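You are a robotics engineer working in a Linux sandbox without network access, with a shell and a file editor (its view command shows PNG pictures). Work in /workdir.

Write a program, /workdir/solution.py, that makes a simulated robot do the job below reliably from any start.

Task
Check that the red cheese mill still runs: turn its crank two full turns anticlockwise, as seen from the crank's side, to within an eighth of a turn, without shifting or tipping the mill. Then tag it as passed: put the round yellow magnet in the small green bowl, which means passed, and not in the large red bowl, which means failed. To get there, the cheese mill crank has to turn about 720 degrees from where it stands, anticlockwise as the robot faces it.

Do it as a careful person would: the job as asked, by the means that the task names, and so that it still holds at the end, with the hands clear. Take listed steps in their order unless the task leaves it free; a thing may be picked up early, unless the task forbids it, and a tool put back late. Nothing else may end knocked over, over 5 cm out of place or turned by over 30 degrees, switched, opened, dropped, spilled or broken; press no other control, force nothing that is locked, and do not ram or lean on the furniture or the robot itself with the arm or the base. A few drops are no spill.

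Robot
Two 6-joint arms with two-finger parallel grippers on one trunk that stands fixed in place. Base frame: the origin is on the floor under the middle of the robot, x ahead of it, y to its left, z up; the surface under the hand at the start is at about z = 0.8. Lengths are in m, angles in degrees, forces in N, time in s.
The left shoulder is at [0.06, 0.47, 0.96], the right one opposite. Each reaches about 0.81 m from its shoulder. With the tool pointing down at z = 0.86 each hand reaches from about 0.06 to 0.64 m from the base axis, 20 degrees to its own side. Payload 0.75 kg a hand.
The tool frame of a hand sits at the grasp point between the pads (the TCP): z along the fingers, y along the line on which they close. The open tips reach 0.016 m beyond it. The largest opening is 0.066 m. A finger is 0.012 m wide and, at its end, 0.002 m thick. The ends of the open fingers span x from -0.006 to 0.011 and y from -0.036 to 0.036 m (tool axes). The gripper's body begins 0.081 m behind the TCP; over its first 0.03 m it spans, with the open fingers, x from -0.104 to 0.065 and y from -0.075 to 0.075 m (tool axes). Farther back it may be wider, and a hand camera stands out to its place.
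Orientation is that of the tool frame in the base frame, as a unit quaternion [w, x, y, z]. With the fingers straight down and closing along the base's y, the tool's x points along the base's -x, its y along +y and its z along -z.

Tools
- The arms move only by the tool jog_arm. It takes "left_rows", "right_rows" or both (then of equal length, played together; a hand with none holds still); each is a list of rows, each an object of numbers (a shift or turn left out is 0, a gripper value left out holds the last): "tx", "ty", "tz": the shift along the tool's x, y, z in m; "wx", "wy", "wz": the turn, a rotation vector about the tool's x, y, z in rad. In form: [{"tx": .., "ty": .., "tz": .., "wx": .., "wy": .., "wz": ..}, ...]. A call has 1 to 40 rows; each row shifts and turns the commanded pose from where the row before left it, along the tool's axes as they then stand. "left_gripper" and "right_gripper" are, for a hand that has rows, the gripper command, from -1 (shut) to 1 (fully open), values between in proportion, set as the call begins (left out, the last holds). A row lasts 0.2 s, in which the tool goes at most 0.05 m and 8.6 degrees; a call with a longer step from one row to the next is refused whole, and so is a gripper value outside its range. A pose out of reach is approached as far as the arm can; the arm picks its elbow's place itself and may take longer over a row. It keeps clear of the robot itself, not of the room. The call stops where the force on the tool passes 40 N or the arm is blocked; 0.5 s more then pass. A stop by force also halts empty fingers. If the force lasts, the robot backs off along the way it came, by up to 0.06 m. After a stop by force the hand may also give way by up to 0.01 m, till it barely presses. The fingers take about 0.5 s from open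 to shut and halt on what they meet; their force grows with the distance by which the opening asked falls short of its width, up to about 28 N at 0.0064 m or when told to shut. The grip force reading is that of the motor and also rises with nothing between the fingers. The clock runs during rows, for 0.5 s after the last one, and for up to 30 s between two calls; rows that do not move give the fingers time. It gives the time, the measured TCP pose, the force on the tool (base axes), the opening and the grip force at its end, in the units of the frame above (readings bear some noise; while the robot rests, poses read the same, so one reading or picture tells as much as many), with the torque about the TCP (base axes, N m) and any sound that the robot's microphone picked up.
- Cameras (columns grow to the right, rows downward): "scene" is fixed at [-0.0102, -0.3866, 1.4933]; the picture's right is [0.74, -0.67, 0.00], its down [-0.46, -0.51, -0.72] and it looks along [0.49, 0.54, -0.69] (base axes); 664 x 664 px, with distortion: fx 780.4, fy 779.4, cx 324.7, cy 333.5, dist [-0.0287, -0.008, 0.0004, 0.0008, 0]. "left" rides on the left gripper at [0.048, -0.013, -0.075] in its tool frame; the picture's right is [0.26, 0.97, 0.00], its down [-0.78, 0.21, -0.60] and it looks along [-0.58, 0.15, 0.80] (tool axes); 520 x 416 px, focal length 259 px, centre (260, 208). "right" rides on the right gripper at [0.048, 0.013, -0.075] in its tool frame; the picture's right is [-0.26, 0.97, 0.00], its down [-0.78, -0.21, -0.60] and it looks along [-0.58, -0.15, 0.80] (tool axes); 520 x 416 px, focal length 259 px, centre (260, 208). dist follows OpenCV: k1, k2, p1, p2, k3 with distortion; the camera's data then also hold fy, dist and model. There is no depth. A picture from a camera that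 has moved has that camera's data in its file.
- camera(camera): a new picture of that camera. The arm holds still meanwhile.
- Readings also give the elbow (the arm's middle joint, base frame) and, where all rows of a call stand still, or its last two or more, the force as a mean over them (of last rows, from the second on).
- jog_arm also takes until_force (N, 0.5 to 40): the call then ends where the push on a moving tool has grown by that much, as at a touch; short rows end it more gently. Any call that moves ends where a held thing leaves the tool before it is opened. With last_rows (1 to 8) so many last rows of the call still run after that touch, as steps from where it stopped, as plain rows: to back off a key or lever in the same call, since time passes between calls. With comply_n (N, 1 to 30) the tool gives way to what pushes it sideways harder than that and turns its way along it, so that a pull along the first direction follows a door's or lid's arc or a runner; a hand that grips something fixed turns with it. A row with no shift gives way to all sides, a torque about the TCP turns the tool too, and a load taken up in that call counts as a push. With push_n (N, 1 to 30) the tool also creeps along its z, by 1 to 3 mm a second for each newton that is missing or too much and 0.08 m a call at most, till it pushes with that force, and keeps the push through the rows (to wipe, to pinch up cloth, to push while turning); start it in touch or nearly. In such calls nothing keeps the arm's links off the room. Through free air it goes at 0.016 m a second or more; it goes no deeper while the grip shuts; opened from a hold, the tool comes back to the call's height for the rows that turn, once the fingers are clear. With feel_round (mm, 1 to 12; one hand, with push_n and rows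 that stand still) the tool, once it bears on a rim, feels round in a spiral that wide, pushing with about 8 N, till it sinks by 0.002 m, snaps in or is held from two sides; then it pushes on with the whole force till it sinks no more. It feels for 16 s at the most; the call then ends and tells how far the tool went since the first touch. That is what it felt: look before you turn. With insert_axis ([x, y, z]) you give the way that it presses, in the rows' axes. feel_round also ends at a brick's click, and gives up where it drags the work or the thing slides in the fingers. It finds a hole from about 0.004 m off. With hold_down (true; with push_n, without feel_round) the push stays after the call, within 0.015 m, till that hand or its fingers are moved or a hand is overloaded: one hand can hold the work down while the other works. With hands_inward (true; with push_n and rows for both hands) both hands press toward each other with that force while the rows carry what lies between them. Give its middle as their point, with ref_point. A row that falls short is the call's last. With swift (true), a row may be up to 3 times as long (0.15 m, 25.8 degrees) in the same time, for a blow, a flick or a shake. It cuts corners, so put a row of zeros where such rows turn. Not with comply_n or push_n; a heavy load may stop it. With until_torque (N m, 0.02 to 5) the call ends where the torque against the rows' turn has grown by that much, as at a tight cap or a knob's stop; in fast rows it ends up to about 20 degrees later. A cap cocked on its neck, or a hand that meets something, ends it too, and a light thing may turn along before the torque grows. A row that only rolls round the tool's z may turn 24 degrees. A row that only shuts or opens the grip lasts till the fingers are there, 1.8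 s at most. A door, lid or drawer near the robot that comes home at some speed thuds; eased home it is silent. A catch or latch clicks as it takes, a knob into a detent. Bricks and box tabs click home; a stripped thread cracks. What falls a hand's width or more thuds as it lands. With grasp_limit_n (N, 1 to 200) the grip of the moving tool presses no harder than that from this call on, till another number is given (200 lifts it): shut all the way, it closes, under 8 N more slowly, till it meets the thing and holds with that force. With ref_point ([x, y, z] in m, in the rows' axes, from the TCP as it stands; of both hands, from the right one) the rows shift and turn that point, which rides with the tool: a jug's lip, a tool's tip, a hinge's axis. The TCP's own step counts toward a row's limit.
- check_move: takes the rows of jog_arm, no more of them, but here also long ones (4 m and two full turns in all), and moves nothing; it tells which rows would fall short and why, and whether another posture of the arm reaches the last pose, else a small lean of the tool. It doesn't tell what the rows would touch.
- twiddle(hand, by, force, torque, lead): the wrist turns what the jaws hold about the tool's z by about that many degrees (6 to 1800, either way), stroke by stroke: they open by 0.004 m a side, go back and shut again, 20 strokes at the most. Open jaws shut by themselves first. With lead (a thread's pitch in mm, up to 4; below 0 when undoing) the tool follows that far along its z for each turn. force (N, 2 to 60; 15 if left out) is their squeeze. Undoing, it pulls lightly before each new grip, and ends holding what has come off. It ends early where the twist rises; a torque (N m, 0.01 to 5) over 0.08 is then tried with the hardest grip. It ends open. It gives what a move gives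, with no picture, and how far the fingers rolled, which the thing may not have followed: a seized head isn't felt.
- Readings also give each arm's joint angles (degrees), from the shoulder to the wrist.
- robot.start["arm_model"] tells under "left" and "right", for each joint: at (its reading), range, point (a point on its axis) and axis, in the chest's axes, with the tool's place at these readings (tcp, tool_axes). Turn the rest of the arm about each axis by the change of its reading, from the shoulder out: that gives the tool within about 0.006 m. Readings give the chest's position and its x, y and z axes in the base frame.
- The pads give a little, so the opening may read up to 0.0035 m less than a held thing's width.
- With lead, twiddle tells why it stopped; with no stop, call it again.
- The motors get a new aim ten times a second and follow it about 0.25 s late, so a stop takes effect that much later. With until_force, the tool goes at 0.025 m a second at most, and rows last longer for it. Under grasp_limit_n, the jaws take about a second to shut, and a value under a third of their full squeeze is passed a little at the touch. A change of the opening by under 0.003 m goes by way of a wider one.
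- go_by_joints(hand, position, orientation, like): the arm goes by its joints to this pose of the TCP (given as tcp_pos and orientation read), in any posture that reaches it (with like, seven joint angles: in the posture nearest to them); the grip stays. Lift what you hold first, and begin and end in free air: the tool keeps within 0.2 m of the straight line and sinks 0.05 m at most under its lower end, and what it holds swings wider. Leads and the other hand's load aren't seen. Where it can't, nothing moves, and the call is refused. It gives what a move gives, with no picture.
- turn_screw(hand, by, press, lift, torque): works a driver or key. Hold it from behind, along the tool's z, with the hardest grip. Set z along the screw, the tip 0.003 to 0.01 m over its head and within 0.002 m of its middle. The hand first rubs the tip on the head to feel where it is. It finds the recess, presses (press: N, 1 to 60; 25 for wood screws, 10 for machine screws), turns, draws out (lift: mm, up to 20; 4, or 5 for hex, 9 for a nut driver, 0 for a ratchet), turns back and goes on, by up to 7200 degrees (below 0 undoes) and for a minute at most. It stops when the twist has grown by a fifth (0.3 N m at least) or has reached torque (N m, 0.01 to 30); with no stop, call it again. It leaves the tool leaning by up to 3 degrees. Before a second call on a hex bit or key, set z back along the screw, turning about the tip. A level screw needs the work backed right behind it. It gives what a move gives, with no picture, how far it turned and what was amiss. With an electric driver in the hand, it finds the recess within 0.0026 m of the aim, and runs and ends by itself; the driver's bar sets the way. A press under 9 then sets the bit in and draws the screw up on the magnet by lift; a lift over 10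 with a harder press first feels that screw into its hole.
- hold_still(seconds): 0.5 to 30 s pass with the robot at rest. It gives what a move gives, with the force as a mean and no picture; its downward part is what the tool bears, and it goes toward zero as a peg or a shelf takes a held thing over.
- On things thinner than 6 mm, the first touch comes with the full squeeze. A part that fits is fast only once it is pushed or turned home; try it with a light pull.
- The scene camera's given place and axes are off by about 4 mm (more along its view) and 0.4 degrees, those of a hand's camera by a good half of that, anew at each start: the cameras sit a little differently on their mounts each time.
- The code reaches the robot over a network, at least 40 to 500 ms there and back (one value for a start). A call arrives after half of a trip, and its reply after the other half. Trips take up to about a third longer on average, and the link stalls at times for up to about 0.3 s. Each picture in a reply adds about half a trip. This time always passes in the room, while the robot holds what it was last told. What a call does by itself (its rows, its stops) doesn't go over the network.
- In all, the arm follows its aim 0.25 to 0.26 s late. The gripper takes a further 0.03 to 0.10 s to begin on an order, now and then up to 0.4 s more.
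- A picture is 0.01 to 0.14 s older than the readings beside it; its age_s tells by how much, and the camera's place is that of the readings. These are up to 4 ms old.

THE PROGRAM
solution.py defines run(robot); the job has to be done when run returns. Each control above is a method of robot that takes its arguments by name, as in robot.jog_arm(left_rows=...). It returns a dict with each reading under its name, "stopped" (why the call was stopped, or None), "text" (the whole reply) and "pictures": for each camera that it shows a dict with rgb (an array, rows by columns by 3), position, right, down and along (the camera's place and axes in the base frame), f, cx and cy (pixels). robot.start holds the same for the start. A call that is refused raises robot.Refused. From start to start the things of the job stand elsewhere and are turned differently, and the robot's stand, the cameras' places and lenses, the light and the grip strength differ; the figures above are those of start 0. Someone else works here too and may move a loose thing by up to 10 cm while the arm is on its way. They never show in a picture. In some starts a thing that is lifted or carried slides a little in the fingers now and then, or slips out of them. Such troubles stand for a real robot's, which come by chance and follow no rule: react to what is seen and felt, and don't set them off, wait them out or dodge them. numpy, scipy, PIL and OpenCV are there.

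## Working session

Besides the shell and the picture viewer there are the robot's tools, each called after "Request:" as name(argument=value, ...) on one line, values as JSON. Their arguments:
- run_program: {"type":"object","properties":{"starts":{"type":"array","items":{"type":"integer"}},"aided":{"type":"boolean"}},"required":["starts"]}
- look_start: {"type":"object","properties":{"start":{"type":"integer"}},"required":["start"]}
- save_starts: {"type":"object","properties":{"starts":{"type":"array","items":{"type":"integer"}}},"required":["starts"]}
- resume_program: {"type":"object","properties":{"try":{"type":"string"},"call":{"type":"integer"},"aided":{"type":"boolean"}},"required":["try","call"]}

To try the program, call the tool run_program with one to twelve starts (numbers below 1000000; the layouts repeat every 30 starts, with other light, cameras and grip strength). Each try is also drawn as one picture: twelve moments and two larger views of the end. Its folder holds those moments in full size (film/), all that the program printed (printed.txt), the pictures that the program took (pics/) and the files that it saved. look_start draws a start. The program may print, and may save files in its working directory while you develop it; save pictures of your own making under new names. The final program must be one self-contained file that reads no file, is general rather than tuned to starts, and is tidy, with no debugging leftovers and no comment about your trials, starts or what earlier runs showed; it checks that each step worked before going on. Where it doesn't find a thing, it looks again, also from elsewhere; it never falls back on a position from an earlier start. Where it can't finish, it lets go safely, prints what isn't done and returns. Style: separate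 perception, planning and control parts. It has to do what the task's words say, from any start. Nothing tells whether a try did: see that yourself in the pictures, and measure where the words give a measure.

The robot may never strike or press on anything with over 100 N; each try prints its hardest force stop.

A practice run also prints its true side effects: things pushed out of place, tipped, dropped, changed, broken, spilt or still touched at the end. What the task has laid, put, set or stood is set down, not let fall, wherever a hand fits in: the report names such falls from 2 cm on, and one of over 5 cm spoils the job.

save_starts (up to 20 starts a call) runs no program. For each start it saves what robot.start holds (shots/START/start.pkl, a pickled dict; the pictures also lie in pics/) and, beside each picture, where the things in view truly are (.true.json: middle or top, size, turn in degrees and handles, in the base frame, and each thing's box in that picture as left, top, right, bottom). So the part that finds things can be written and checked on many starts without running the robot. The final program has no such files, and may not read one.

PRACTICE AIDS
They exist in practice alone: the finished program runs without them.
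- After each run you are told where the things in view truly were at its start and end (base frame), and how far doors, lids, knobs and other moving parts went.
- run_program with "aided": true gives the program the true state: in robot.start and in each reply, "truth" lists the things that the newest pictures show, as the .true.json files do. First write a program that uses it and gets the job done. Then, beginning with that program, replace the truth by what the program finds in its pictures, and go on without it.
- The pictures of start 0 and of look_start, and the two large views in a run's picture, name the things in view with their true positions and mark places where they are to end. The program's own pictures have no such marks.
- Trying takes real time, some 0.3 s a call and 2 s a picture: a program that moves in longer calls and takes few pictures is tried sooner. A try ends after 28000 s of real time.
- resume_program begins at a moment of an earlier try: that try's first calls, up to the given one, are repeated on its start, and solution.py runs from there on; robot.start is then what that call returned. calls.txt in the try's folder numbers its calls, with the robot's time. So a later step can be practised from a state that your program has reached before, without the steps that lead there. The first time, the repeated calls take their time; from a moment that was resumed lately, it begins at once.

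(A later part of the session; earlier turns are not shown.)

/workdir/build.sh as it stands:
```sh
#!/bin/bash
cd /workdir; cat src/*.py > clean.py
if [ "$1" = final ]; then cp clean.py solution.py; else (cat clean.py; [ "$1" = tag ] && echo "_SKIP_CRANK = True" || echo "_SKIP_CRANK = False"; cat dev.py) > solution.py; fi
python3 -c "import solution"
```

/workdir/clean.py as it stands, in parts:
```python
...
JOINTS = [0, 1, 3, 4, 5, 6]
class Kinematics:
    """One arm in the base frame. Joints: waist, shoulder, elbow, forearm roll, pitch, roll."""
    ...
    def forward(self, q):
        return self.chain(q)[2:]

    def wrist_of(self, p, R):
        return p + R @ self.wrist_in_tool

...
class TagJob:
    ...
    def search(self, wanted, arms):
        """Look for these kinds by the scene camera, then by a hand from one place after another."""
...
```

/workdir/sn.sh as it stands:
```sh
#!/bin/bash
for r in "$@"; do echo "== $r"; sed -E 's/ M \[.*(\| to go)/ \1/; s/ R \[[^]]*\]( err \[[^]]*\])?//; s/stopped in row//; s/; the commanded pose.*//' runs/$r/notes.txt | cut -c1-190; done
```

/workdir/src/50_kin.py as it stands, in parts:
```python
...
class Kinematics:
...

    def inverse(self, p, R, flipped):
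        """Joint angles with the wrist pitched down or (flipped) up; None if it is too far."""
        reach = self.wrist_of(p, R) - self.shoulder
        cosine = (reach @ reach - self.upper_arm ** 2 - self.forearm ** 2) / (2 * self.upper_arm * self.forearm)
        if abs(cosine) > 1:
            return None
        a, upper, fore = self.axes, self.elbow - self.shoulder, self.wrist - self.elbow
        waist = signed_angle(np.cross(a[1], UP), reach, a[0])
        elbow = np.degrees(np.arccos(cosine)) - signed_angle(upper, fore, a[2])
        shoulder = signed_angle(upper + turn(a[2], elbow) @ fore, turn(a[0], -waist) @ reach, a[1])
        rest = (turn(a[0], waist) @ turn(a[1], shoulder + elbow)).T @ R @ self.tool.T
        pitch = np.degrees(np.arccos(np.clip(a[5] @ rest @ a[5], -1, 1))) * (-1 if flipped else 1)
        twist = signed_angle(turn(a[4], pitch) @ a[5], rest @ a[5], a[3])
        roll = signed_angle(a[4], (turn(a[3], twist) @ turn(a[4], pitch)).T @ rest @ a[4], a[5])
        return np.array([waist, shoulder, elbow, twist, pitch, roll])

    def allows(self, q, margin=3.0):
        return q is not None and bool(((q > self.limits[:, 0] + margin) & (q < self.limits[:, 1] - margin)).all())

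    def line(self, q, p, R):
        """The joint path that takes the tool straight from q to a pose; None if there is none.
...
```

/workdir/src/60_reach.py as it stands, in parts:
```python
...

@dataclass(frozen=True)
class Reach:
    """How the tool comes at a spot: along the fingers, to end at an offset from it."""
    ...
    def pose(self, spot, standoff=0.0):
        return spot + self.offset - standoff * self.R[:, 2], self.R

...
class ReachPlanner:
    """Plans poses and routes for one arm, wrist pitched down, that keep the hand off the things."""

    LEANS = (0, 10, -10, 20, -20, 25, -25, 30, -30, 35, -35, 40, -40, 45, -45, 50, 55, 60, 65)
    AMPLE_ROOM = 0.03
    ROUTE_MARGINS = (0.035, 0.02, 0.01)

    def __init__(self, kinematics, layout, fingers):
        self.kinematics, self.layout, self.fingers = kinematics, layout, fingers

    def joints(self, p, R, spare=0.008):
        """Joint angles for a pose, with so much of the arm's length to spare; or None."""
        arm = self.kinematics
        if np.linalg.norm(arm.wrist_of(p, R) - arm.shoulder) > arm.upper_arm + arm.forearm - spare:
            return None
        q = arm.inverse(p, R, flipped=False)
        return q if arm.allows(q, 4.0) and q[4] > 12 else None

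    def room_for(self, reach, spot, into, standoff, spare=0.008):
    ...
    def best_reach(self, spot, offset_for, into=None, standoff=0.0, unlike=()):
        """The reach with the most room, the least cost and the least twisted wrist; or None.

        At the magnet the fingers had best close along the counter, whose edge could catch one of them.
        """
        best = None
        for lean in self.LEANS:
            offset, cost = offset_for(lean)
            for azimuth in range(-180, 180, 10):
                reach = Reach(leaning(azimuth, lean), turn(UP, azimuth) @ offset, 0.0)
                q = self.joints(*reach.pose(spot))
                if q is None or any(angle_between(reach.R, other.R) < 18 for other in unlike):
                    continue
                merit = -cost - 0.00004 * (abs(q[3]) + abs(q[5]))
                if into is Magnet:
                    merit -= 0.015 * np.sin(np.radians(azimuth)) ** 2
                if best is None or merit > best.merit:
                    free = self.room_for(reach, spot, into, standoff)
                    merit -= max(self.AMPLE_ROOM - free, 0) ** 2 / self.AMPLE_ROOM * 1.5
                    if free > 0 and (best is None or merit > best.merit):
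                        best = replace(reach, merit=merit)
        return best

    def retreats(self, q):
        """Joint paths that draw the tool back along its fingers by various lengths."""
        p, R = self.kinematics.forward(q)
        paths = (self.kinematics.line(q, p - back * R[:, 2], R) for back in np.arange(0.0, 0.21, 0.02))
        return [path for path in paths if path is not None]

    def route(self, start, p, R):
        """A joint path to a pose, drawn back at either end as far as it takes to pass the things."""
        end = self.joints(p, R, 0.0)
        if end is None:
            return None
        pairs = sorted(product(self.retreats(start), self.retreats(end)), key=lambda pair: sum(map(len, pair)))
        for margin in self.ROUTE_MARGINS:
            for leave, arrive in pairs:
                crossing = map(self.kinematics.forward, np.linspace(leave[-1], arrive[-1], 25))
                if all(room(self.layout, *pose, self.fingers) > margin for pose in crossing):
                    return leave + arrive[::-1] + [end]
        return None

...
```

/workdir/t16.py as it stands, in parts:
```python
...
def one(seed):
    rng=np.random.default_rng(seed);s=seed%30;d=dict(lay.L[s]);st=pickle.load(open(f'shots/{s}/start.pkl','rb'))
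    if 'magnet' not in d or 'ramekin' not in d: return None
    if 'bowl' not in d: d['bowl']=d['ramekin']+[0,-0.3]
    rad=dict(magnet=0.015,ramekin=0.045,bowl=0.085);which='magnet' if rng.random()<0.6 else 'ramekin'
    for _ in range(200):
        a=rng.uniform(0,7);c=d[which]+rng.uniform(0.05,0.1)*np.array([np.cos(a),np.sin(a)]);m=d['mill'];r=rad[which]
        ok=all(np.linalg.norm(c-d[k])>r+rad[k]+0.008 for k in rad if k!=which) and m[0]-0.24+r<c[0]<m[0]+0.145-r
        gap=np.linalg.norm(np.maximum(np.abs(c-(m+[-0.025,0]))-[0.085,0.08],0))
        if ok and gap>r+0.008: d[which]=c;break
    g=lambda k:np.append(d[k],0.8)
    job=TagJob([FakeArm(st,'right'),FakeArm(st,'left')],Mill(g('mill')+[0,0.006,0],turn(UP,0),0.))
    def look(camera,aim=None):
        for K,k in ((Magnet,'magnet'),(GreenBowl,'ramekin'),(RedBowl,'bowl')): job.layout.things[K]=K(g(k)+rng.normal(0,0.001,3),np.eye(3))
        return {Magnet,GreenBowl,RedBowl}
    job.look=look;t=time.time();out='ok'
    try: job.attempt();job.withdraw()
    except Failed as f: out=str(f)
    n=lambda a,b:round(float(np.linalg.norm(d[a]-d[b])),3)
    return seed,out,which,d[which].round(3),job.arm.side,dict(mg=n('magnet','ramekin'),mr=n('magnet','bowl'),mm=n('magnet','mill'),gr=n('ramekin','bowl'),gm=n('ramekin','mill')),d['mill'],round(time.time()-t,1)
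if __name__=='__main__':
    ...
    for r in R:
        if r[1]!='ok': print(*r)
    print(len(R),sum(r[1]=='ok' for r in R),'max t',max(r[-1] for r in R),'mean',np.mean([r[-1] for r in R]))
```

```bash
cd /workdir && ./sn.sh 023_start57 | head -120; cat dbg.py; nproc
```

```text
== 023_start57
#3 t=6 scene Magnet,MillBody off [0. 0. 0.] w 0.066 M [ 0.379 -0.052] err [3. 6.] 
  reach R None az 50 lean 10 merit -1 room 189 cost 1
#5 t=12 right Magnet,MillBody off [0. 0. 0.] w 0.066 M [ 0.38  -0.056] err [4. 2.] 
  reach R None az 30 lean 10 merit -1 room 63 cost 1
#7 t=16 right GreenBowl,RedBowl off [0. 0. 0.] w 0.066 M [ 0.38  -0.056] err [4. 2.] G [ 0.56  -0.096] err [ -6. -19.] 
  reach R Magnet az -0 lean -0 merit -2 room 58 cost 0
  reach R GreenBowl az 160 lean -20 merit -18 room 28 cost 13
  reach L Magnet az -20 lean 10 merit -5 room 80 cost 1
  reach L GreenBowl az -30 lean 65 merit -48 room 35 cost 42
  #8 grip 0.054 -> 0.0541 [ 0.4458 -0.2825  1.0404] [16.9, 9.7, 5.7]
  reach R Magnet az -0 lean -0 merit -2 room 58 cost 0
#10 t=25 right GreenBowl,Magnet off [ 4. -6. -4.] w 0.0541 | to go tool [-2. -5. 93.] dz -93 F [-15.5, -19.3, -3.7] z 0.9052 
#12 t=29 right GreenBowl,Magnet off [ 4. -6. -1.] w 0.0541 | to go tool [-64.   3.  33.] dz -33 F [3.4, 4.7, 5.8] z 0.848 
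  reach R Magnet az -0 lean -0 merit -2 room 56 cost 0
#14 t=32 right GreenBowl,Magnet off [  6. -13.  -3.] w 0.0541 | to go tool [-3. -8. 90.] dz -90 F [-24.8, -24.8, -4.8] z 0.9031 
#16 t=36 right GreenBowl,Magnet off [ 3. -9. -6.] w 0.0541 | to go tool [ 5.  5. 36.] dz -36 F [4.0, 5.2, 7.6] z 0.8468 
#18 t=38 right GreenBowl,Magnet off [ 3. -9. -4.] w 0.0541 | to go tool [ 1.  2. 30.] dz -30 F [-19.0, -20.0, 0.4] z 0.8414 
#20 t=40 right Magnet off [ 2. -8. -5.] w 0.0541 | to go tool [ 1.  1. 10.] dz -10 F [4.7, 5.4, 5.8] z 0.8211 
    #21 push [ 0.4483 -0.0594  0.8162] [6.8, 6.0, 7.9]
    #22 push [ 0.4483 -0.0595  0.8162] [7.1, 6.6, 8.6]
  #22 touch [ 0.4483 -0.0595  0.8162] [7.1, 6.6, 8.6] 
  #23 grip 0.0 -> 0.0283 [ 0.4483 -0.0604  0.8155] [-4.6, -7.3, 5.8]
  SOUND 27 ['heard: thud']
  #27 grip 0.036 -> 0.0364 [ 0.4469 -0.0608  0.9281] [18.0, 15.7, -0.5]
  #28 grip 0.0 -> 0.0001 [ 0.4467 -0.061   0.9285] [18.3, 14.6, -0.9]
  reach R GreenBowl az -180 lean -25 merit -24 room 31 cost 18
  FAILED the magnet is not in the fingers
  #31 grip 0.066 -> 0.0661 [ 0.1985 -0.333   1.1022] [9.2, 5.6, 7.7]
#32 t=72 scene Magnet,MillBody off [ 2. -8. -5.] w 0.0661 M [ 0.449 -0.039] err [3. 6.] G [ 0.571 -0.063] err [ 5. 14.] 
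  reach R None az 40 lean 20 merit -1 room 59 cost 1
#34 t=79 right GreenBowl off [ 2. -8. -5.] w 0.0661 M [ 0.449 -0.039] err [3. 6.] G [ 0.571 -0.063] err [ 5. 14.] 
  reach R Magnet az -0 lean -0 merit -2 room 48 cost 0
  reach R GreenBowl az -180 lean -25 merit -21 room 32 cost 15
  reach L Magnet az -20 lean 20 merit -7 room 66 cost 3
  reach L GreenBowl az -30 lean 60 merit -43 room 27 cost 38
  #35 grip 0.054 -> 0.0541 [ 0.4933 -0.1407  1.0275] [-16.6, -12.3, -7.4]
  reach R Magnet az -0 lean -0 merit -2 room 48 cost 0
#37 t=87 right GreenBowl,Magnet off [ 3. -9. -5.] w 0.0541 | to go tool [-1. -1. 89.] dz -89 F [-24.6, -27.4, -6.2] z 0.9002 
#39 t=90 right GreenBowl,Magnet off [ 0. -6. -5.] w 0.0541 | to go tool [ 4.  3. 32.] dz -32 F [5.6, 6.0, 6.5] z 0.8435 
#41 t=92 right Magnet off [-1. -4. -4.] w 0.0541 | to go tool [-1.  3.  5.] dz -5 F [5.8, 4.9, 6.3] z 0.8164 
    #42 push [ 0.4491 -0.0465  0.8162] [9.7, 7.9, 9.3]
  #42 touch [ 0.4491 -0.0465  0.8162] [9.7, 7.9, 9.3] 
  #43 grip 0.0 -> 0.0287 [ 0.449  -0.0477  0.8154] [18.4, 19.3, 10.4]
  reach R GreenBowl az -180 lean -25 merit -24 room 28 cost 18
  STOP 45  17 (right hand): the force on the tool passed its limit at 40 N (the readings are from after the stop)
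  FAILED the right arm was stopped:  17 (right hand): the force on the tool passed its limit at 40 N (the readings are from after the stop)
  reach R Magnet az -0 lean -0 merit -2 room 51 cost 0
    #48 push [ 0.4503 -0.0435  0.8156] [0.5, 1.9, 6.3]
    #49 push [ 0.4503 -0.0436  0.8156] [4.9, 5.5, 8.0]
  #49 touch [ 0.4503 -0.0436  0.8156] [4.9, 5.5, 8.0] 
  #50 grip 0.036 -> 0.0363 [ 0.4501 -0.042   0.8159] [7.1, 10.7, 8.3]
  #52 grip 0.066 -> 0.0663 [ 0.1954 -0.3316  1.105 ] [5.5, 7.3, 3.8]
#53 t=123 scene Magnet,MillBody off [-1. -4. -4.] w 0.0663 M [ 0.449 -0.039] err [2. 5.] G [ 0.574 -0.068] err [8. 9.] 
  reach R None az 40 lean 20 merit -1 room 56 cost 1
#55 t=129 right GreenBowl off [-1. -4. -4.] w 0.0663 M [ 0.449 -0.039] err [2. 5.] G [ 0.574 -0.068] err [8. 9.] 
  reach R Magnet az -0 lean -0 merit -2 room 50 cost 0
  reach R GreenBowl az -180 lean -25 merit -21 room 29 cost 15
  reach L Magnet az -10 lean 20 merit -6 room 66 cost 3
  reach L GreenBowl az -30 lean 60 merit -42 room 29 cost 38
  #56 grip 0.054 -> 0.0542 [ 0.4946 -0.1411  1.022 ] [-6.8, -4.8, -0.8]
  reach R Magnet az -0 lean -0 merit -2 room 50 cost 0
#58 t=137 right GreenBowl,Magnet off [ 4. -9. -4.] w 0.0542 | to go tool [-1. -4. 87.] dz -87 F [-25.5, -28.1, -5.3] z 0.8993 
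#60 t=140 right GreenBowl,Magnet off [ 1. -6. -5.] w 0.0542 | to go tool [ 3.  2. 37.] dz -37 F [4.8, 5.8, 6.5] z 0.8475 
#62 t=142 right Magnet off [-1. -4. -5.] w 0.054 | to go tool [-0.  2.  5.] dz -5 F [9.9, 8.6, 9.4] z 0.8162 
    #63 push [ 0.4511 -0.0449  0.8162] [9.1, 7.8, 9.3]
  #63 touch [ 0.4511 -0.0449  0.8162] [9.1, 7.8, 9.3] 
  #64 grip 0.0 -> 0.0283 [ 0.451  -0.0466  0.8155] [18.5, 18.3, 12.6]
  reach R GreenBowl az -180 lean -25 merit -24 room 28 cost 18
  STOP 66  10 (right hand): the force on the tool passed its limit at 40 N (the readings are from after the stop)
  FAILED the right arm was stopped:  10 (right hand): the force on the tool passed its limit at 40 N (the readings are from after the stop)
  reach R Magnet az -0 lean -0 merit -2 room 50 cost 0
    #69 push [ 0.4507 -0.0439  0.8157] [-8.6, -10.0, 8.9]
  #69 touch [ 0.4507 -0.0439  0.8157] [-8.6, -10.0, 8.9] 
  #70 grip 0.036 -> 0.0365 [ 0.4502 -0.0423  0.816 ] [4.4, 4.4, 9.8]
  #72 grip 0.066 -> 0.066 [ 0.1981 -0.3346  1.1036] [3.5, 6.3, 2.7]
#73 t=168 scene Magnet,MillBody off [-1. -4. -5.] w 0.066 M [ 0.449 -0.039] err [2. 6.] G [ 0.574 -0.068] err [8. 9.] 
  reach R None az 40 lean 20 merit -1 room 57 cost 1
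#75 t=174 right GreenBowl off [-1. -4. -5.] w 0.066 M [ 0.449 -0.039] err [2. 6.] G [ 0.574 -0.068] err [8. 9.] 
  reach R Magnet az -0 lean -0 merit -2 room 50 cost 0
  reach R GreenBowl az -180 lean -25 merit -21 room 30 cost 15
  reach L Magnet az -10 lean 20 merit -6 room 66 cost 3
  reach L GreenBowl az -30 lean 60 merit -42 room 29 cost 38
  #76 grip 0.054 -> 0.0541 [ 0.4922 -0.1367  1.0185] [-3.6, -1.7, 2.0]
  reach R Magnet az -0 lean -0 merit -2 room 50 cost 0
#78 t=182 right GreenBowl,Magnet off [ 3. -9. -3.] w 0.0541 | to go tool [-6. -6. 85.] dz -85 F [-24.0, -28.3, -4.5] z 0.8977 
#80 t=185 right GreenBowl,Magnet off [ 0. -7. -5.] w 0.0541 | to go tool [ 1.  0. 35.] dz -35 F [-7.5, -7.4, 3.9] z 0.8461 
#82 t=188 right Magnet off [-1. -5. -4.] w 0.0545 | to go tool [1. 1. 5.] dz -5 F [8.8, 7.4, 14.8] z 0.8162 
    #83 push [ 0.4516 -0.0448  0.8162] [-1.4, -2.6, 9.9]
  #83 touch [ 0.4516 -0.0448  0.8162] [-1.4, -2.6, 9.9] 
  #84 grip 0.0 -> 0.0283 [ 0.4521 -0.047   0.8157] [-3.5, -6.1, 10.6]
  reach R GreenBowl az -180 lean -25 merit -24 room 28 cost 18
  STOP 86  17 (right hand): the force on the tool passed its limit at 40 N (the readings are from after the stop)
  FAILED the right arm was stopped:  17 (right hand): the force on the tool passed its limit at 40 N (the readings are from after the stop)
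  reach R Magnet az -0 lean -0 merit -2 room 51 cost 0
    #89 push [ 0.45   -0.0434  0.8156] [5.0, 6.2, 7.3]
    #90 push [ 0.45   -0.0434  0.8156] [5.1, 4.9, 7.0]
  #90 touch [ 0.45   -0.0434  0.8156] [5.1, 4.9, 7.0] 
  #91 grip 0.036 -> 0.0362 [ 0.4501 -0.043   0.816 ] [-1.1, -1.0, 4.9]
  #93 grip 0.066 -> 0.0659 [ 0.1958 -0.333   1.1047] [5.0, 5.9, 4.2]
#94 t=219 scene Magnet,MillBody off [-1. -5. -4.] w 0.0659 M [ 0.446 -0.039] err [3. 6.] G [ 0.574 -0.068] err [8. 9.] 
  reach R None az 40 lean 20 merit -1 room 56 cost 1
#96 t=225 right GreenBowl off [-1. -5. -4.] w 0.0659 M [ 0.446 -0.039] err [3. 6.] G [ 0.574 -0.068] err [8. 9.] 
  reach R Magnet az -0 lean -0 merit -2 room 53 cost 0
  reach R GreenBowl az -180 lean -25 merit -21 room 30 cost 15
  reach L Magnet az -10 lean 20 merit -6 room 66 cost 3
  reach L GreenBowl az -30 lean 60 merit -42 room 29 cost 38
  #97 grip 0.054 -> 0.054 [ 0.4945 -0.1409  1.0239] [-2.6, -1.0, 2.9]
  reach R Magnet az -0 lean -0 merit -2 room 53 cost 0
#99 t=233 right GreenBowl,Magnet off [ 3. -9. -4.] w 0.054 | to go tool [-3. -4. 89.] dz -89 F [-25.5, -27.3, -4.8] z 0.9009 
#101 t=236 right GreenBowl,Magnet off [ 0. -6. -5.] w 0.054 | to go tool [ 4.  3. 36.] dz -36 F [4.8, 5.7, 7.2] z 0.8466 
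#103 t=239 right Magnet off [-1. -4. -5.] w 0.054 | to go tool [-0.  2.  5.] dz -5 F [-17.2, -20.1, 1.7] z 0.8165 
    #104 push [ 0.4471 -0.0457  0.8164] [-4.5, -7.6, 6.5]
  #104 touch [ 0.4471 -0.0457  0.8164] [-4.5, -7.6, 6.5] 
  #105 grip 0.0 -> 0.0283 [ 0.4477 -0.0459  0.8158] [11.4, 9.7, 9.8]
  reach R GreenBowl az -180 lean -25 merit -24 room 27 cost 18
  STOP 107  9 (right hand): the force on the tool passed its limit at 40 N (the readings are from after the stop)
  FAILED the right arm was stopped:  9 (right hand): the force on the tool passed its limit at 40 N (the readings are from after the stop)
  reach R Magnet az -0 lean -0 merit -2 room 54 cost 0
    #110 push [ 0.4449 -0.0436  0.816 ] [-1.3, -2.1, 7.8]
from clean import *
import pickle,sys
np.set_printoptions(precision=3,suppress=True,linewidth=200)
def draw(v,rgb,thing):
    im=rgb[...,::-1].copy()
    if thing is not None:
        for _,own,free,off,found,hid in match_outline(v,thing.parts(),2):
            for u,f,h in zip(own.uv[free],found,hid): cv2.circle(im,tuple(np.round(u).astype(int)),1,(0,255,0) if f else (255,0,0) if h else (0,255,255),-1)
    return im
def tile(ims,cols,out='v.png',s=1):
    H=max(i.shape[0] for i in ims);W=max(i.shape[1] for i in ims)
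    ims=[cv2.copyMakeBorder(i,0,H-i.shape[0],0,W-i.shape[1],0) for i in ims]
    while len(ims)%cols: ims.append(np.zeros_like(ims[0]))
    cv2.imwrite(out,cv2.resize(np.vstack([np.hstack(ims[i:i+cols]) for i in range(0,len(ims),cols)]),None,fx=s,fy=s,interpolation=cv2.INTER_AREA))
def shots(run,cam=None):
    st,log=pickle.load(open(f'runs/{run}/log.pkl','rb'))
    for e in log:
        if e['call']=='camera' and cam in (None,e['args']['camera']):
            c=e['args']['camera'];p=e['reply']['pictures'][c];yield e['n'],View(p,c),p['rgb'],e['reply'].get('truth')
2
```

```bash
cd /workdir && cat > t19.py <<'E'
from dbg import *
import glob
rows=[]
for f in sorted(glob.glob('runs/02[0-3]_*/log.pkl')):
    st,log=pickle.load(open(f,'rb'))
    K={s:Kinematics(st,s) for s in('left','right')}
    for e in log:
        if e['call']!='jog_arm' or 'push_n' in e['args']: continue
        s='left' if 'left_rows' in e['args'] else 'right'
        r=e['reply'];k=K[s]
        q=np.array(r[s+'_joint angles'])[JOINTS];p,R=k.forward(q)
        spare=k.upper_arm+k.forearm-np.linalg.norm(k.wrist_of(p,R)-k.shoulder)
        rows.append((spare,np.linalg.norm(r[s+'_wrist_force']),s=='left',bool(r['stopped']),q[4],q[2],f,e['n']))
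pickle.dump(rows,open('forces.pkl','wb'))
A=np.array([r[:6] for r in rows],float)
for lo,hi in zip([0,.004,.008,.012,.016,.02,.03,.05,.1],[.004,.008,.012,.016,.02,.03,.05,.1,1]):
    m=(A[:,0]>=lo)&(A[:,0]<hi)
    if m.any(): print(lo,hi,m.sum(),np.percentile(A[m,1],[50,90,100]).round(1),A[m,3].sum())
for r in rows:
    if r[3] or r[1]>33: print(r)
print(k.upper_arm,k.forearm,k.shoulder,k.wrist_in_tool)
E
python3 t19.py
```

```text
0.004 0.008 7 [ 8.5 26.7 33. ] 3.0
0.008 0.012 18 [25.7 37.2 38.3] 1.0
0.012 0.016 33 [28.  35.4 37.9] 1.0
0.016 0.02 34 [22.5 34.9 36. ] 0.0
0.02 0.03 81 [17.9 31.2 36.1] 1.0
0.03 0.05 69 [22.2 28.9 34.5] 0.0
0.05 0.1 212 [13.4 23.5 28.1] 0.0
0.1 1 1890 [10.4 16.  25.8] 1.0
(np.float64(0.034866293733891385), np.float64(34.53433074492685), False, False, np.float64(46.9), np.float64(50.3), 'runs/021_start42/log.pkl', 103)
(np.float64(0.02269738329774218), np.float64(33.53639813694965), False, False, np.float64(48.4), np.float64(42.7), 'runs/021_start42/log.pkl', 105)
(np.float64(0.016820736322257), np.float64(33.517905662496275), False, False, np.float64(50.5), np.float64(38.3), 'runs/021_start42/log.pkl', 111)
(np.float64(0.01731890982442308), np.float64(34.941522577014304), False, False, np.float64(89.3), np.float64(38.7), 'runs/021_start80/log.pkl', 117)
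(np.float64(0.018718405961447138), np.float64(34.23872077049609), False, False, np.float64(47.2), np.float64(39.8), 'runs/021_start81/log.pkl', 114)
(np.float64(0.01860237228111561), np.float64(36.01027631107543), False, False, np.float64(72.5), np.float64(39.7), 'runs/021_start87/log.pkl', 115)
(np.float64(0.025656922443225927), np.float64(36.10733997402744), False, False, np.float64(69.5), np.float64(44.7), 'runs/021_start87/log.pkl', 121)
(np.float64(0.013986784868021851), np.float64(33.463562273015704), False, False, np.float64(86.1), np.float64(35.9), 'runs/022_start54/log.pkl', 11)
(np.float64(0.02019357479375039), np.float64(33.618149859859926), False, False, np.float64(77.7), np.float64(40.9), 'runs/022_start54/log.pkl', 15)
(np.float64(0.16405697622702026), np.float64(7.880355321938219), False, True, np.float64(47.1), np.float64(97.6), 'runs/022_start54/log.pkl', 61)
(np.float64(0.01173492214480265), np.float64(37.068719967109736), False, False, np.float64(83.0), np.float64(33.8), 'runs/022_start58/log.pkl', 19)
(np.float64(0.01820643958841406), np.float64(34.843794282483074), False, False, np.float64(93.8), np.float64(39.4), 'runs/022_start58/log.pkl', 28)
(np.float64(0.018593630490863045), np.float64(33.562777000719116), False, False, np.float64(93.7), np.float64(39.7), 'runs/022_start58/log.pkl', 38)
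(np.float64(0.01681826826007038), np.float64(35.87101894287365), False, False, np.float64(94.2), np.float64(38.3), 'runs/022_start58/log.pkl', 48)
(np.float64(0.019590129298920456), np.float64(35.39943502374014), False, False, np.float64(89.4), np.float64(40.4), 'runs/023_start57/log.pkl', 13)
(np.float64(0.026120813636886897), np.float64(33.64892271678248), False, False, np.float64(68.4), np.float64(44.9), 'runs/023_start57/log.pkl', 29)
(np.float64(0.010369930634966273), np.float64(37.34113013822694), False, False, np.float64(93.3), np.float64(32.4), 'runs/023_start57/log.pkl', 36)
(np.float64(0.007364920943942588), np.float64(22.460854836804412), False, True, np.float64(92.6), np.float64(29.1), 'runs/023_start57/log.pkl', 45)
(np.float64(0.01037050857133881), np.float64(38.31383562109124), False, False, np.float64(92.4), np.float64(32.4), 'runs/023_start57/log.pkl', 57)
(np.float64(0.007890212433516175), np.float64(7.6583287994183165), False, True, np.float64(95.0), np.float64(29.7), 'runs/023_start57/log.pkl', 66)
(np.float64(0.013051352989870924), np.float64(37.37833597152233), False, False, np.float64(91.3), np.float64(35.0), 'runs/023_start57/log.pkl', 77)
(np.float64(0.007448458813068992), np.float64(3.3970575502926055), False, True, np.float64(93.4), np.float64(29.2), 'runs/023_start57/log.pkl', 86)
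(np.float64(0.013937483284296781), np.float64(37.664041206434554), False, False, np.float64(91.1), np.float64(35.8), 'runs/023_start57/log.pkl', 98)
(np.float64(0.01064542360416798), np.float64(14.622243329940861), False, True, np.float64(93.3), np.float64(32.7), 'runs/023_start57/log.pkl', 107)
(np.float64(0.016523676952253874), np.float64(33.5), False, False, np.float64(89.6), np.float64(38.0), 'runs/023_start57/log.pkl', 119)
(np.float64(0.027516759001783964), np.float64(3.944616584663204), False, True, np.float64(64.3), np.float64(45.8), 'runs/023_start57/log.pkl', 136)
(np.float64(0.010543939474382258), np.float64(36.729279873147526), False, False, np.float64(89.0), np.float64(32.7), 'runs/023_start58/log.pkl', 24)
(np.float64(0.014496030245010671), np.float64(35.78016210136561), False, False, np.float64(90.1), np.float64(36.4), 'runs/023_start58/log.pkl', 32)
(np.float64(0.015431051336330825), np.float64(37.92980358504378), False, False, np.float64(85.1), np.float64(37.2), 'runs/023_start58/log.pkl', 36)
(np.float64(0.015909425275899003), np.float64(33.871669577982125), False, False, np.float64(81.6), np.float64(37.6), 'runs/023_start58/log.pkl', 42)
(np.float64(0.013056391651212196), np.float64(29.295904150580505), False, True, np.float64(89.6), np.float64(35.1), 'runs/023_start58/log.pkl', 44)
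0.30585488389103743 0.2999583471099343 [ 0.06 -0.47  0.96] [-0.  -0.  -0.2]
```

```bash
cd /workdir && cat > t20.py <<'E'
from dbg import *
import glob,re
out=[]
for f in sorted(glob.glob(sys.argv[1] if len(sys.argv)>1 else 'runs/02[0-3]_*/log.pkl')):
    st,log=pickle.load(open(f,'rb'))
    K={s:Kinematics(st,s) for s in('left','right')};prev=st
    for e in log:
        r=e['reply']
        if e['call']=='jog_arm' and 'push_n' not in e['args']:
            s='left' if 'left_rows' in e['args'] else 'right';k=K[s]
            w,x,y,z=prev[s+'_orientation'];R=Rotation.from_quat([x,y,z,w]).as_matrix();p=np.array(prev[s+'_tcp_pos'])
            sp=lambda p,R:k.upper_arm+k.forearm-np.linalg.norm(k.wrist_of(p,R)-k.shoulder)
            S=[sp(p,R)]
            for row in e['args'][s+'_rows']:
                p=p+R@[row['tx'],row['ty'],row['tz']];R=R@Rotation.from_rotvec([row['wx'],row['wy'],row['wz']]).as_matrix();S.append(sp(p,R))
            S=np.array(S)
            if r['stopped']:
                n=int(re.search(r'row (\d+)',r['stopped']).group(1));print('STOP',f,e['n'],n,(S*1000).round())
            elif S.min()<S[0]-0.003: out.append((S.min(),np.linalg.norm(r[s+'_wrist_force']),f,e['n']))
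        if 'left_tcp_pos' in r: prev=r
out.sort()
for o in out[:45]: print(round(o[0]*1000),round(o[1]),*o[2:])
E
python3 t20.py
```

```text
STOP runs/022_start54/log.pkl 61 21 [189. 197. 201. 205. 198. 196. 193. 191. 188. 186. 183. 181. 178. 176. 173. 171. 169. 166. 164. 161. 159. 157. 154. 152. 150. 148. 145. 143. 141. 139. 144. 144. 145. 141. 141.]
STOP runs/023_start57/log.pkl 45 17 [25. 22. 18. 13.  8.  5.  3.  3.  4.  4.  5.  6.  6.  7.  7.  8.  9. 10. 11. 11. 12. 13. 14. 15. 16. 17. 18. 19. 21. 22. 23. 24. 25. 27. 28. 29. 31. 28.]
STOP runs/023_start57/log.pkl 66 10 [23. 20. 17. 14. 10.  6.  7.  8.  8.  9. 10. 10. 11. 12. 13. 13. 14. 15. 16. 16. 17. 18. 19. 20. 21. 22. 23. 24. 25. 26. 27. 28. 29. 30. 31. 33. 31. 30. 28.]
STOP runs/023_start57/log.pkl 86 17 [22. 20. 18. 15. 11.  8.  6.  5.  5.  5.  5.  6.  6.  7.  7.  8.  8.  9.  9. 10. 11. 12. 13. 14. 15. 16. 17. 18. 19. 20. 22. 23. 24. 26. 27. 29. 30. 32. 30. 29. 28.]
STOP runs/023_start57/log.pkl 107 9 [25. 22. 19. 15. 10. 11. 12. 13. 13. 14. 14. 15. 15. 16. 17. 17. 18. 19. 19. 20. 21. 21. 22. 23. 24. 24. 25. 26. 27. 28. 28. 29. 30. 31. 32. 30. 28.]
STOP runs/023_start57/log.pkl 136 6 [30. 28. 28. 27. 27. 26. 25. 24. 24. 23. 22. 21. 20.]
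STOP runs/023_start58/log.pkl 44 10 [16. 15. 14. 12. 11. 12. 13. 13. 14. 15. 15. 16. 18. 19. 19. 19.]
3 15 runs/023_start57/log.pkl 87
3 23 runs/023_start57/log.pkl 46
4 10 runs/020_start75/log.pkl 138
7 33 runs/020_start75/log.pkl 134
8 13 runs/023_start66/log.pkl 19
8 8 runs/023_start66/log.pkl 34
8 8 runs/020_start96/log.pkl 123
9 28 runs/020_start96/log.pkl 117
9 13 runs/020_start75/log.pkl 132
9 19 runs/023_start58/log.pkl 45
10 29 runs/022_start62/log.pkl 55
10 21 runs/023_start58/log.pkl 64
10 28 runs/022_start62/log.pkl 40
10 38 runs/023_start57/log.pkl 57
10 13 runs/022_start62/log.pkl 45
10 30 runs/022_start62/log.pkl 35
10 22 runs/022_start62/log.pkl 50
11 37 runs/023_start58/log.pkl 24
11 31 runs/021_start80/log.pkl 115
11 28 runs/022_start62/log.pkl 28
12 6 runs/022_start45/log.pkl 172
12 37 runs/023_start57/log.pkl 36
12 14 runs/023_start58/log.pkl 28
12 33 runs/022_start54/log.pkl 11
13 37 runs/022_start58/log.pkl 19
13 23 runs/021_start80/log.pkl 121
13 14 runs/023_start58/log.pkl 49
13 38 runs/023_start57/log.pkl 98
13 30 runs/021_start77/log.pkl 93
13 37 runs/023_start57/log.pkl 77
14 6 runs/022_start45/log.pkl 212
14 36 runs/023_start58/log.pkl 32
14 10 runs/023_start58/log.pkl 62
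15 33 runs/022_start45/log.pkl 228
15 7 runs/020_start85/log.pkl 114
15 7 runs/022_start45/log.pkl 139
15 7 runs/022_start45/log.pkl 230
15 34 runs/022_start58/log.pkl 38
15 32 runs/022_start58/log.pkl 33
16 36 runs/022_start58/log.pkl 48
16 35 runs/022_start58/log.pkl 28
16 32 runs/022_start58/log.pkl 23
16 7 runs/022_start45/log.pkl 57
17 33 runs/021_start87/log.pkl 119
17 29 runs/021_start95/log.pkl 92
```

```bash
cd /workdir && ./sn.sh 023_start57 | sed -n 120,170p; cat runs/023_start57/printed.txt | tail -5; python3 - <<'E'
import pickle,numpy as np
st,log=pickle.load(open('runs/023_start57/log.pkl','rb'))
for e in log:
    if e['n'] in (134,135,136,137): 
        print(e['n'],e['call'],{k:(len(v) if isinstance(v,list) else v) for k,v in e['args'].items()});print(e['reply']['text'][:900])
E
```

```text
    #110 push [ 0.4449 -0.0436  0.816 ] [-1.3, -2.1, 7.8]
    #111 push [ 0.4448 -0.0435  0.816 ] [-0.4, 0.4, 7.5]
  #111 touch [ 0.4448 -0.0435  0.816 ] [-0.4, 0.4, 7.5] 
  #112 grip 0.036 -> 0.0363 [ 0.4441 -0.0436  0.8159] [-5.3, -6.1, 7.4]
  #114 grip 0.066 -> 0.066 [ 0.1962 -0.3329  1.1052] [9.3, 7.4, 7.7]
#115 t=267 scene Magnet,MillBody off [-1. -4. -5.] w 0.066 M [ 0.444 -0.039] err [3. 6.] G [ 0.574 -0.068] err [8. 9.] 
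  reach R None az 40 lean 20 merit -1 room 56 cost 1
#117 t=273 right GreenBowl off [-1. -4. -5.] w 0.066 M [ 0.444 -0.039] err [3. 6.] G [ 0.574 -0.068] err [8. 9.] 
  reach R Magnet az -0 lean -0 merit -2 room 56 cost 0
  reach R GreenBowl az -180 lean -25 merit -21 room 29 cost 15
  reach L Magnet az -10 lean 20 merit -6 room 66 cost 3
  reach L GreenBowl az -30 lean 60 merit -42 room 29 cost 38
  #118 grip 0.054 -> 0.0541 [ 0.4942 -0.1404  1.0157] [-12.8, -9.5, -4.7]
  reach R Magnet az -0 lean -0 merit -2 room 56 cost 0
#120 t=281 right GreenBowl,Magnet off [ 3. -9. -3.] w 0.0541 | to go tool [-4. -5. 86.] dz -86 F [-21.9, -25.0, -4.2] z 0.8985 
#122 t=284 right GreenBowl,Magnet off [ 1. -6. -5.] w 0.0541 | to go tool [ 4.  1. 38.] dz -38 F [5.3, 6.3, 6.5] z 0.8486 
#124 t=287 right Magnet off [-1. -5. -5.] w 0.0543 | to go tool [2. 3. 5.] dz -5 F [10.6, 11.1, 13.1] z 0.8162 
#126 t=288 right Magnet off [-1. -4. -5.] w 0.0542 | to go tool [2. 3. 5.] dz -5 F [21.7, 21.2, 4.3] z 0.8163 
#128 t=290 right Magnet off [-1. -4. -4.] w 0.0541 | to go tool [-4. -2.  6.] dz -6 F [-4.9, -5.5, -4.3] z 0.8175 
    #129 push [ 0.4448 -0.0377  0.8169] [16.7, 16.6, 11.8]
  #129 touch [ 0.4448 -0.0377  0.8169] [16.7, 16.6, 11.8] 
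  #130 grip 0.0 -> 0.0283 [ 0.4453 -0.0364  0.8166] [13.2, 13.4, 8.8]
  reach R GreenBowl az -180 lean -25 merit -24 room 28 cost 18
#133 t=306 right GreenBowl off [ -2. -12.   0.] w 0.0283 | to go tool [ 5.  5. 76.] dz -67 F [-22.0, -21.8, -1.0] z 0.9025 
#135 t=307 right GreenBowl off [ -3. -11.  -1.] w 0.0283 | to go tool [-2. -2. 59.] dz -54 F [-2.8, -0.9, 5.1] z 0.8883 
  STOP 136  6 (right hand): the held thing left the tool
  FAILED the right arm was stopped:  6 (right hand): the held thing left the tool
  FAILED the magnet is not in the fingers
  #138 grip 0.066 -> 0.066 [ 0.1936 -0.3334  1.103 ] [6.4, 3.6, 3.8]
#139 t=319 scene MillBody off [ -3. -11.  -1.] w 0.066 M [ 0.444 -0.039] err [-119.   39.] G [ 0.574 -0.067] err [ 8. 10.] 
  reach R None az 40 lean 20 merit -1 room 56 cost 1
#141 t=324 right GreenBowl,Magnet off [ -3. -11.  -1.] w 0.066 M [ 0.573 -0.067] err [10. 11.] G [ 0.574 -0.067] err [ 8. 10.] TAGGED
  #143 grip 0.066 -> 0.066 [ 0.1982 -0.3323  1.1031] [8.3, 7.9, 6.3]
cpu 59.832553265
Done: the crank has turned 0 degrees and the magnet lies in the green bowl.
134 jog_arm {'right_rows': 3}
clock: 307.2
left_tcp_pos: [0.1979, 0.3059, 1.1031]
left_orientation: [0.005, 0.001, 1.0, -0.004]
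left_wrist_force: [0.0, -0.5, 0.0]
left_torque: [0.02, -0.02, 0.01]
left_gripper_width: 0.0662
left_gripper_force: 0.0
left_joint angles: [50.1, -27.2, 0.0, 107.9, -0.1, 98.6, 49.9]
left_elbow: [0.0057, 0.5361, 1.2538]
right_tcp_pos: [0.5526, -0.08, 0.8883]
right_orientation: [0.001, 0.976, -0.002, 0.216]
right_wrist_force: [-2.8, -0.9, 5.1]
right_torque: [-0.37, 0.23, -0.15]
right_gripper_width: 0.0283
right_gripper_force: 32.7
right_joint angles: [43.7, 49.9, 0.0, 47.5, -18.8, 65.4, -130.9]
right_elbow: [0.2567, -0.2839, 1.1079]
right joints allow a turn about the tool's z of: [300.0, -40.0]
chest position: [-0.0001, 0.0, 0.9599]
chest axes: [[1.0, 0.0, 0.0], [0.0, 1.0, 0.0], [0.0, 0.0, 1.0]]
stops so far: 4, the hardest at 40 N
135 camera {'camera': 'right'}
taken
136 jog_arm {'right_rows': 12}
clock: 309.3
left_tcp_pos: [0.1979, 0.3059, 1.1031]
left_orientation: [0.005, 0.001, 1.0, -0.004]
left_wrist_force: [-0.2, 0.0, -0.4]
left_torque: [0.0, 0.01, 0.0]
left_gripper_width: 0.0662
left_gripper_force: 0.0
left_joint angles: [50.1, -27.2, 0.0, 107.9, -0.1, 98.6, 49.9]
left_elbow: [0.0057, 0.5361, 1.2538]
right_tcp_pos: [0.5611, -0.081, 0.866]
right_orientation: [0.005, 0.977, -0.002, 0.214]
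right_wrist_force: [2.4, 1.4, -2.8]
right_torque: [0.28, -0.18, 0.14]
right_gripper_width: 0.0
right_gripper_force: 24.9
right_joint angles: [43.1, 53.0, 0.0, 45.8, -19.0, 64.3, -131.0]
right_elbow: [0.2607, -0.2836, 1.093]
right joints allow a turn about the tool's z of: [300.0, -40.0]
chest position: [-0.0001, 0.0, 0.9599]
chest axes: [[1.0, 0.0, 0.0], [0.0, 1.0, 0.0], [0.0, 0.0, 1.0]]
stops so far: 4, the hardest at 40 N
stopped in row 6 (right hand): the held thing left the tool; the comm
137 jog_arm {'right_rows': 34}
clock: 317.0
left_tcp_pos: [0.1979, 0.3059, 1.1031]
left_orientation: [0.005, 0.001, 1.0, -0.004]
left_wrist_force: [-0.1, -0.2, -0.1]
left_torque: [0.02, 0.02, -0.03]
left_gripper_width: 0.0662
left_gripper_force: 0.0
left_joint angles: [50.1, -27.2, 0.0, 107.9, -0.1, 98.6, 49.9]
left_elbow: [0.0057, 0.5361, 1.2538]
right_tcp_pos: [0.1953, -0.3325, 1.1032]
right_orientation: [0.01, -0.003, 1.0, 0.01]
right_wrist_force: [9.2, 8.0, 7.7]
right_torque: [0.24, -0.25, 0.08]
right_gripper_width: 0.0
right_gripper_force: 25.3
right_joint angles: [45.6, -31.7, 0.0, 110.9, 0.0, 99.3, 45.2]
right_elbow: [-0.0147, -0.5442, 1.2472]
right joints allow a turn about the tool's z of: [130.0, -220.0]
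chest position: [-0.0001, 0.0, 0.9599]
chest axes: [[1.0, 0.0, 0.0], [0.0, 1.0, 0.0], [0.0, 0.0, 1.0]]
stops so far: 4, the hardest at 40 N
```

```bash
cd /workdir && grep -l "left the tool" runs/*/notes.txt | wc -l; grep -B3 "left the tool" runs/0[12]*/notes.txt | grep -v FAILED | sed -E 's/ M \[.*(\| to go)/ \1/' | cut -c1-170 | head -70; ls runs/023_start57; cat runs/023_start57/*.txt | grep -i -E "fall|fell|side eff" | head
```

```text
4
runs/011_start1/notes.txt-#14 t=31 right Magnet off [-10.   0.   5.] w 0.0541 | to go tool [-1. -1. -1.] dz 1 F [3.2, 0.8, 5.4] 
runs/011_start1/notes.txt-  #15 grip 0.0 -> 0.0283 [ 0.3979 -0.2267  0.8204] [-4.0, -3.3, 5.7]
runs/011_start1/notes.txt-  reach R GreenBowl az 150 lean 10 merit 11 room 39 cost 13
runs/011_start1/notes.txt:  STOP 17 stopped in row 13 (right hand): the held thing left the tool; the commanded pose is now the measured one
--
runs/014_start30/notes.txt-  reach R GreenBowl az 140 lean 10 merit -15 room 29 cost 11
runs/014_start30/notes.txt-#19 t=46 right GreenBowl off [2. 5. 0.] w 0.0281 | to go tool [ 3. -3. 75.] dz -73 F [3.1, 3.8, 5.0] z 0.8989 
runs/014_start30/notes.txt-#21 t=49 right GreenBowl off [ 2.  5. -0.] w 0.0281 | to go tool [-0. -2. 58.] dz -57 F [-7.2, -5.9, 2.3] z 0.8824 
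runs/014_start30/notes.txt:  STOP 22 stopped in row 5 (right hand): the held thing left the tool; the commanded pose is now the measured one
--
runs/022_start54/notes.txt-  #58 touch [ 0.511  -0.2478  0.8226] [7.8, 1.4, 9.3] 
runs/022_start54/notes.txt-  #59 grip 0.0 -> 0.0282 [ 0.5092 -0.2451  0.8223] [1.1, 0.3, 9.7]
runs/022_start54/notes.txt-  reach R GreenBowl az 50 lean 20 merit -13 room 31 cost 13
runs/022_start54/notes.txt:  STOP 61 stopped in row 21 (right hand): the held thing left the tool; the commanded pose is now the measured one
--
runs/023_start57/notes.txt-  reach R GreenBowl az -180 lean -25 merit -24 room 28 cost 18
runs/023_start57/notes.txt-#133 t=306 right GreenBowl off [ -2. -12.   0.] w 0.0283 | to go tool [ 5.  5. 76.] dz -67 F [-22.0, -21.8, -1.0] z 0.9025 
runs/023_start57/notes.txt-#135 t=307 right GreenBowl off [ -3. -11.  -1.] w 0.0283 | to go tool [-2. -2. 59.] dz -54 F [-2.8, -0.9, 5.1] z 0.8883 
runs/023_start57/notes.txt:  STOP 136 stopped in row 6 (right hand): the held thing left the tool; the commanded pose is now the measured one
calls.txt
film
film.png
log.pkl
notes.txt
pics
printed.txt
solution.py
```

```bash
cd /workdir && cp -r src src_bak23 && grep -n "wrist_of\|upper_arm" src/*.py && python3 - <<'E'
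import re
def sub(f,a,b):
    s=open(f).read();assert s.count(a)==1,(f,a,s.count(a));open(f,'w').write(s.replace(a,b))
sub('src/50_kin.py','''    def inverse(self, p, R, flipped):''','''    def spare(self, p, R):
        """The arm's length that a pose leaves over. With little left, friction reads as a high force."""
        return self.upper_arm + self.forearm - np.linalg.norm(self.wrist_of(p, R) - self.shoulder)

    def inverse(self, p, R, flipped):''')
f='src/60_reach.py'
sub(f,'''@dataclass(frozen=True)
class Reach:''','''def shortfall(length, ample):
    """A cost that grows ever faster as a length falls below what would be ample."""
    return max(ample - length, 0) ** 2 / ample


@dataclass(frozen=True)
class Reach:''')
sub(f,'''    AMPLE_ROOM = 0.03
    ROUTE_MARGINS = (0.035, 0.02, 0.01)
''','''    AMPLE_ROOM, AMPLE_SPARE = 0.03, 0.055
    ROUTE_MARGINS = ((0.035, 0.03), (0.02, 0.03), (0.02, 0.02), (0.01, 0.02), (0.01, 0.0))
''')
sub(f,'''        arm = self.kinematics
        if np.linalg.norm(arm.wrist_of(p, R) - arm.shoulder) > arm.upper_arm + arm.forearm - spare:
            return None
        q = arm.inverse(p, R, flipped=False)
        return q if arm.allows(q, 4.0) and q[4] > 12 else None
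''','''        if self.kinematics.spare(p, R) < spare:
            return None
        q = self.kinematics.inverse(p, R, flipped=False)
        return q if self.kinematics.allows(q, 4.0) and q[4] > 12 else None
''')
sub(f,'''"""The reach with the most room, the least cost and the least twisted wrist; or None.''','''"""The reach with the most room and the least cost, stretch and twist; or None.''')
sub(f,'''                merit = -cost - 0.00004 * (abs(q[3]) + abs(q[5]))
''','''                spare = min(self.kinematics.spare(*reach.pose(spot, back)) for back in (0.0, standoff))
                merit = -cost - shortfall(spare, self.AMPLE_SPARE) - 0.00004 * (abs(q[3]) + abs(q[5]))
''')
sub(f,'''merit -= max(self.AMPLE_ROOM - free, 0) ** 2 / self.AMPLE_ROOM * 1.5''','''merit -= 1.5 * shortfall(free, self.AMPLE_ROOM)''')
sub(f,'''    def retreats(self, q):
        """Joint paths that draw the tool back along its fingers by various lengths."""
        p, R = self.kinematics.forward(q)
        paths = (self.kinematics.line(q, p - back * R[:, 2], R) for back in np.arange(0.0, 0.21, 0.02))
        return [path for path in paths if path is not None]
''','''    def retreats(self, q, spare):
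        """Joint paths that draw the tool back along its fingers and do not use up the spare length."""
        arm = self.kinematics
        p, R = arm.forward(q)
        ends = [p - back * R[:, 2] for back in np.arange(0.0, 0.21, 0.02)]
        paths = (arm.line(q, end, R) for end in ends if arm.spare(end, R) >= min(spare, arm.spare(p, R)))
        return [path for path in paths if path is not None]
''')
sub(f,'''        pairs = sorted(product(self.retreats(start), self.retreats(end)), key=lambda pair: sum(map(len, pair)))
        for margin in self.ROUTE_MARGINS:
            for leave, arrive in pairs:
''','''        for margin, spare in self.ROUTE_MARGINS:
            pairs = product(self.retreats(start, spare), self.retreats(end, spare))
            for leave, arrive in sorted(pairs, key=lambda pair: sum(map(len, pair))):
''')
s=open('t16.py').read()
s=s.replace("    n=lambda a,b:","    sp=min(a.kinematics.spare(*a.kinematics.forward(q)) for a in job.arms for P in a.paths for q in P) if any(a.paths for a in job.arms) else 1\n    n=lambda a,b:").replace("d['mill'],round(time.time()-t,1)","d['mill'],round(sp*1000),round(time.time()-t,1)")
s=s.replace("if r[1]!='ok':","if r[1]!='ok' or r[-2]<20:").replace("    print(len(R),","    print(np.percentile([r[-2] for r in R],[0,5,10,25,50]))\n    print(len(R),")
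open('t16.py','w').write(s)
E
./build.sh tag && time python3 t16.py 0 150
```

```text
src/50_kin.py:21:        self.upper_arm = np.linalg.norm(self.elbow - self.shoulder)
src/50_kin.py:40:    def wrist_of(self, p, R):
src/50_kin.py:45:        reach = self.wrist_of(p, R) - self.shoulder
src/50_kin.py:46:        cosine = (reach @ reach - self.upper_arm ** 2 - self.forearm ** 2) / (2 * self.upper_arm * self.forearm)
src/55_crankplan.py:25:        self.wrist = kinematics.wrist_of(self.p, self.R)
src/60_reach.py:116:        if np.linalg.norm(arm.wrist_of(p, R) - arm.shoulder) > arm.upper_arm + arm.forearm - spare:
[23.   36.45 43.   47.   54.  ]
150 150 max t 11.4 mean 4.561333333333333
real	5m52.332s
user	11m17.550s
sys	0m0.381s
```

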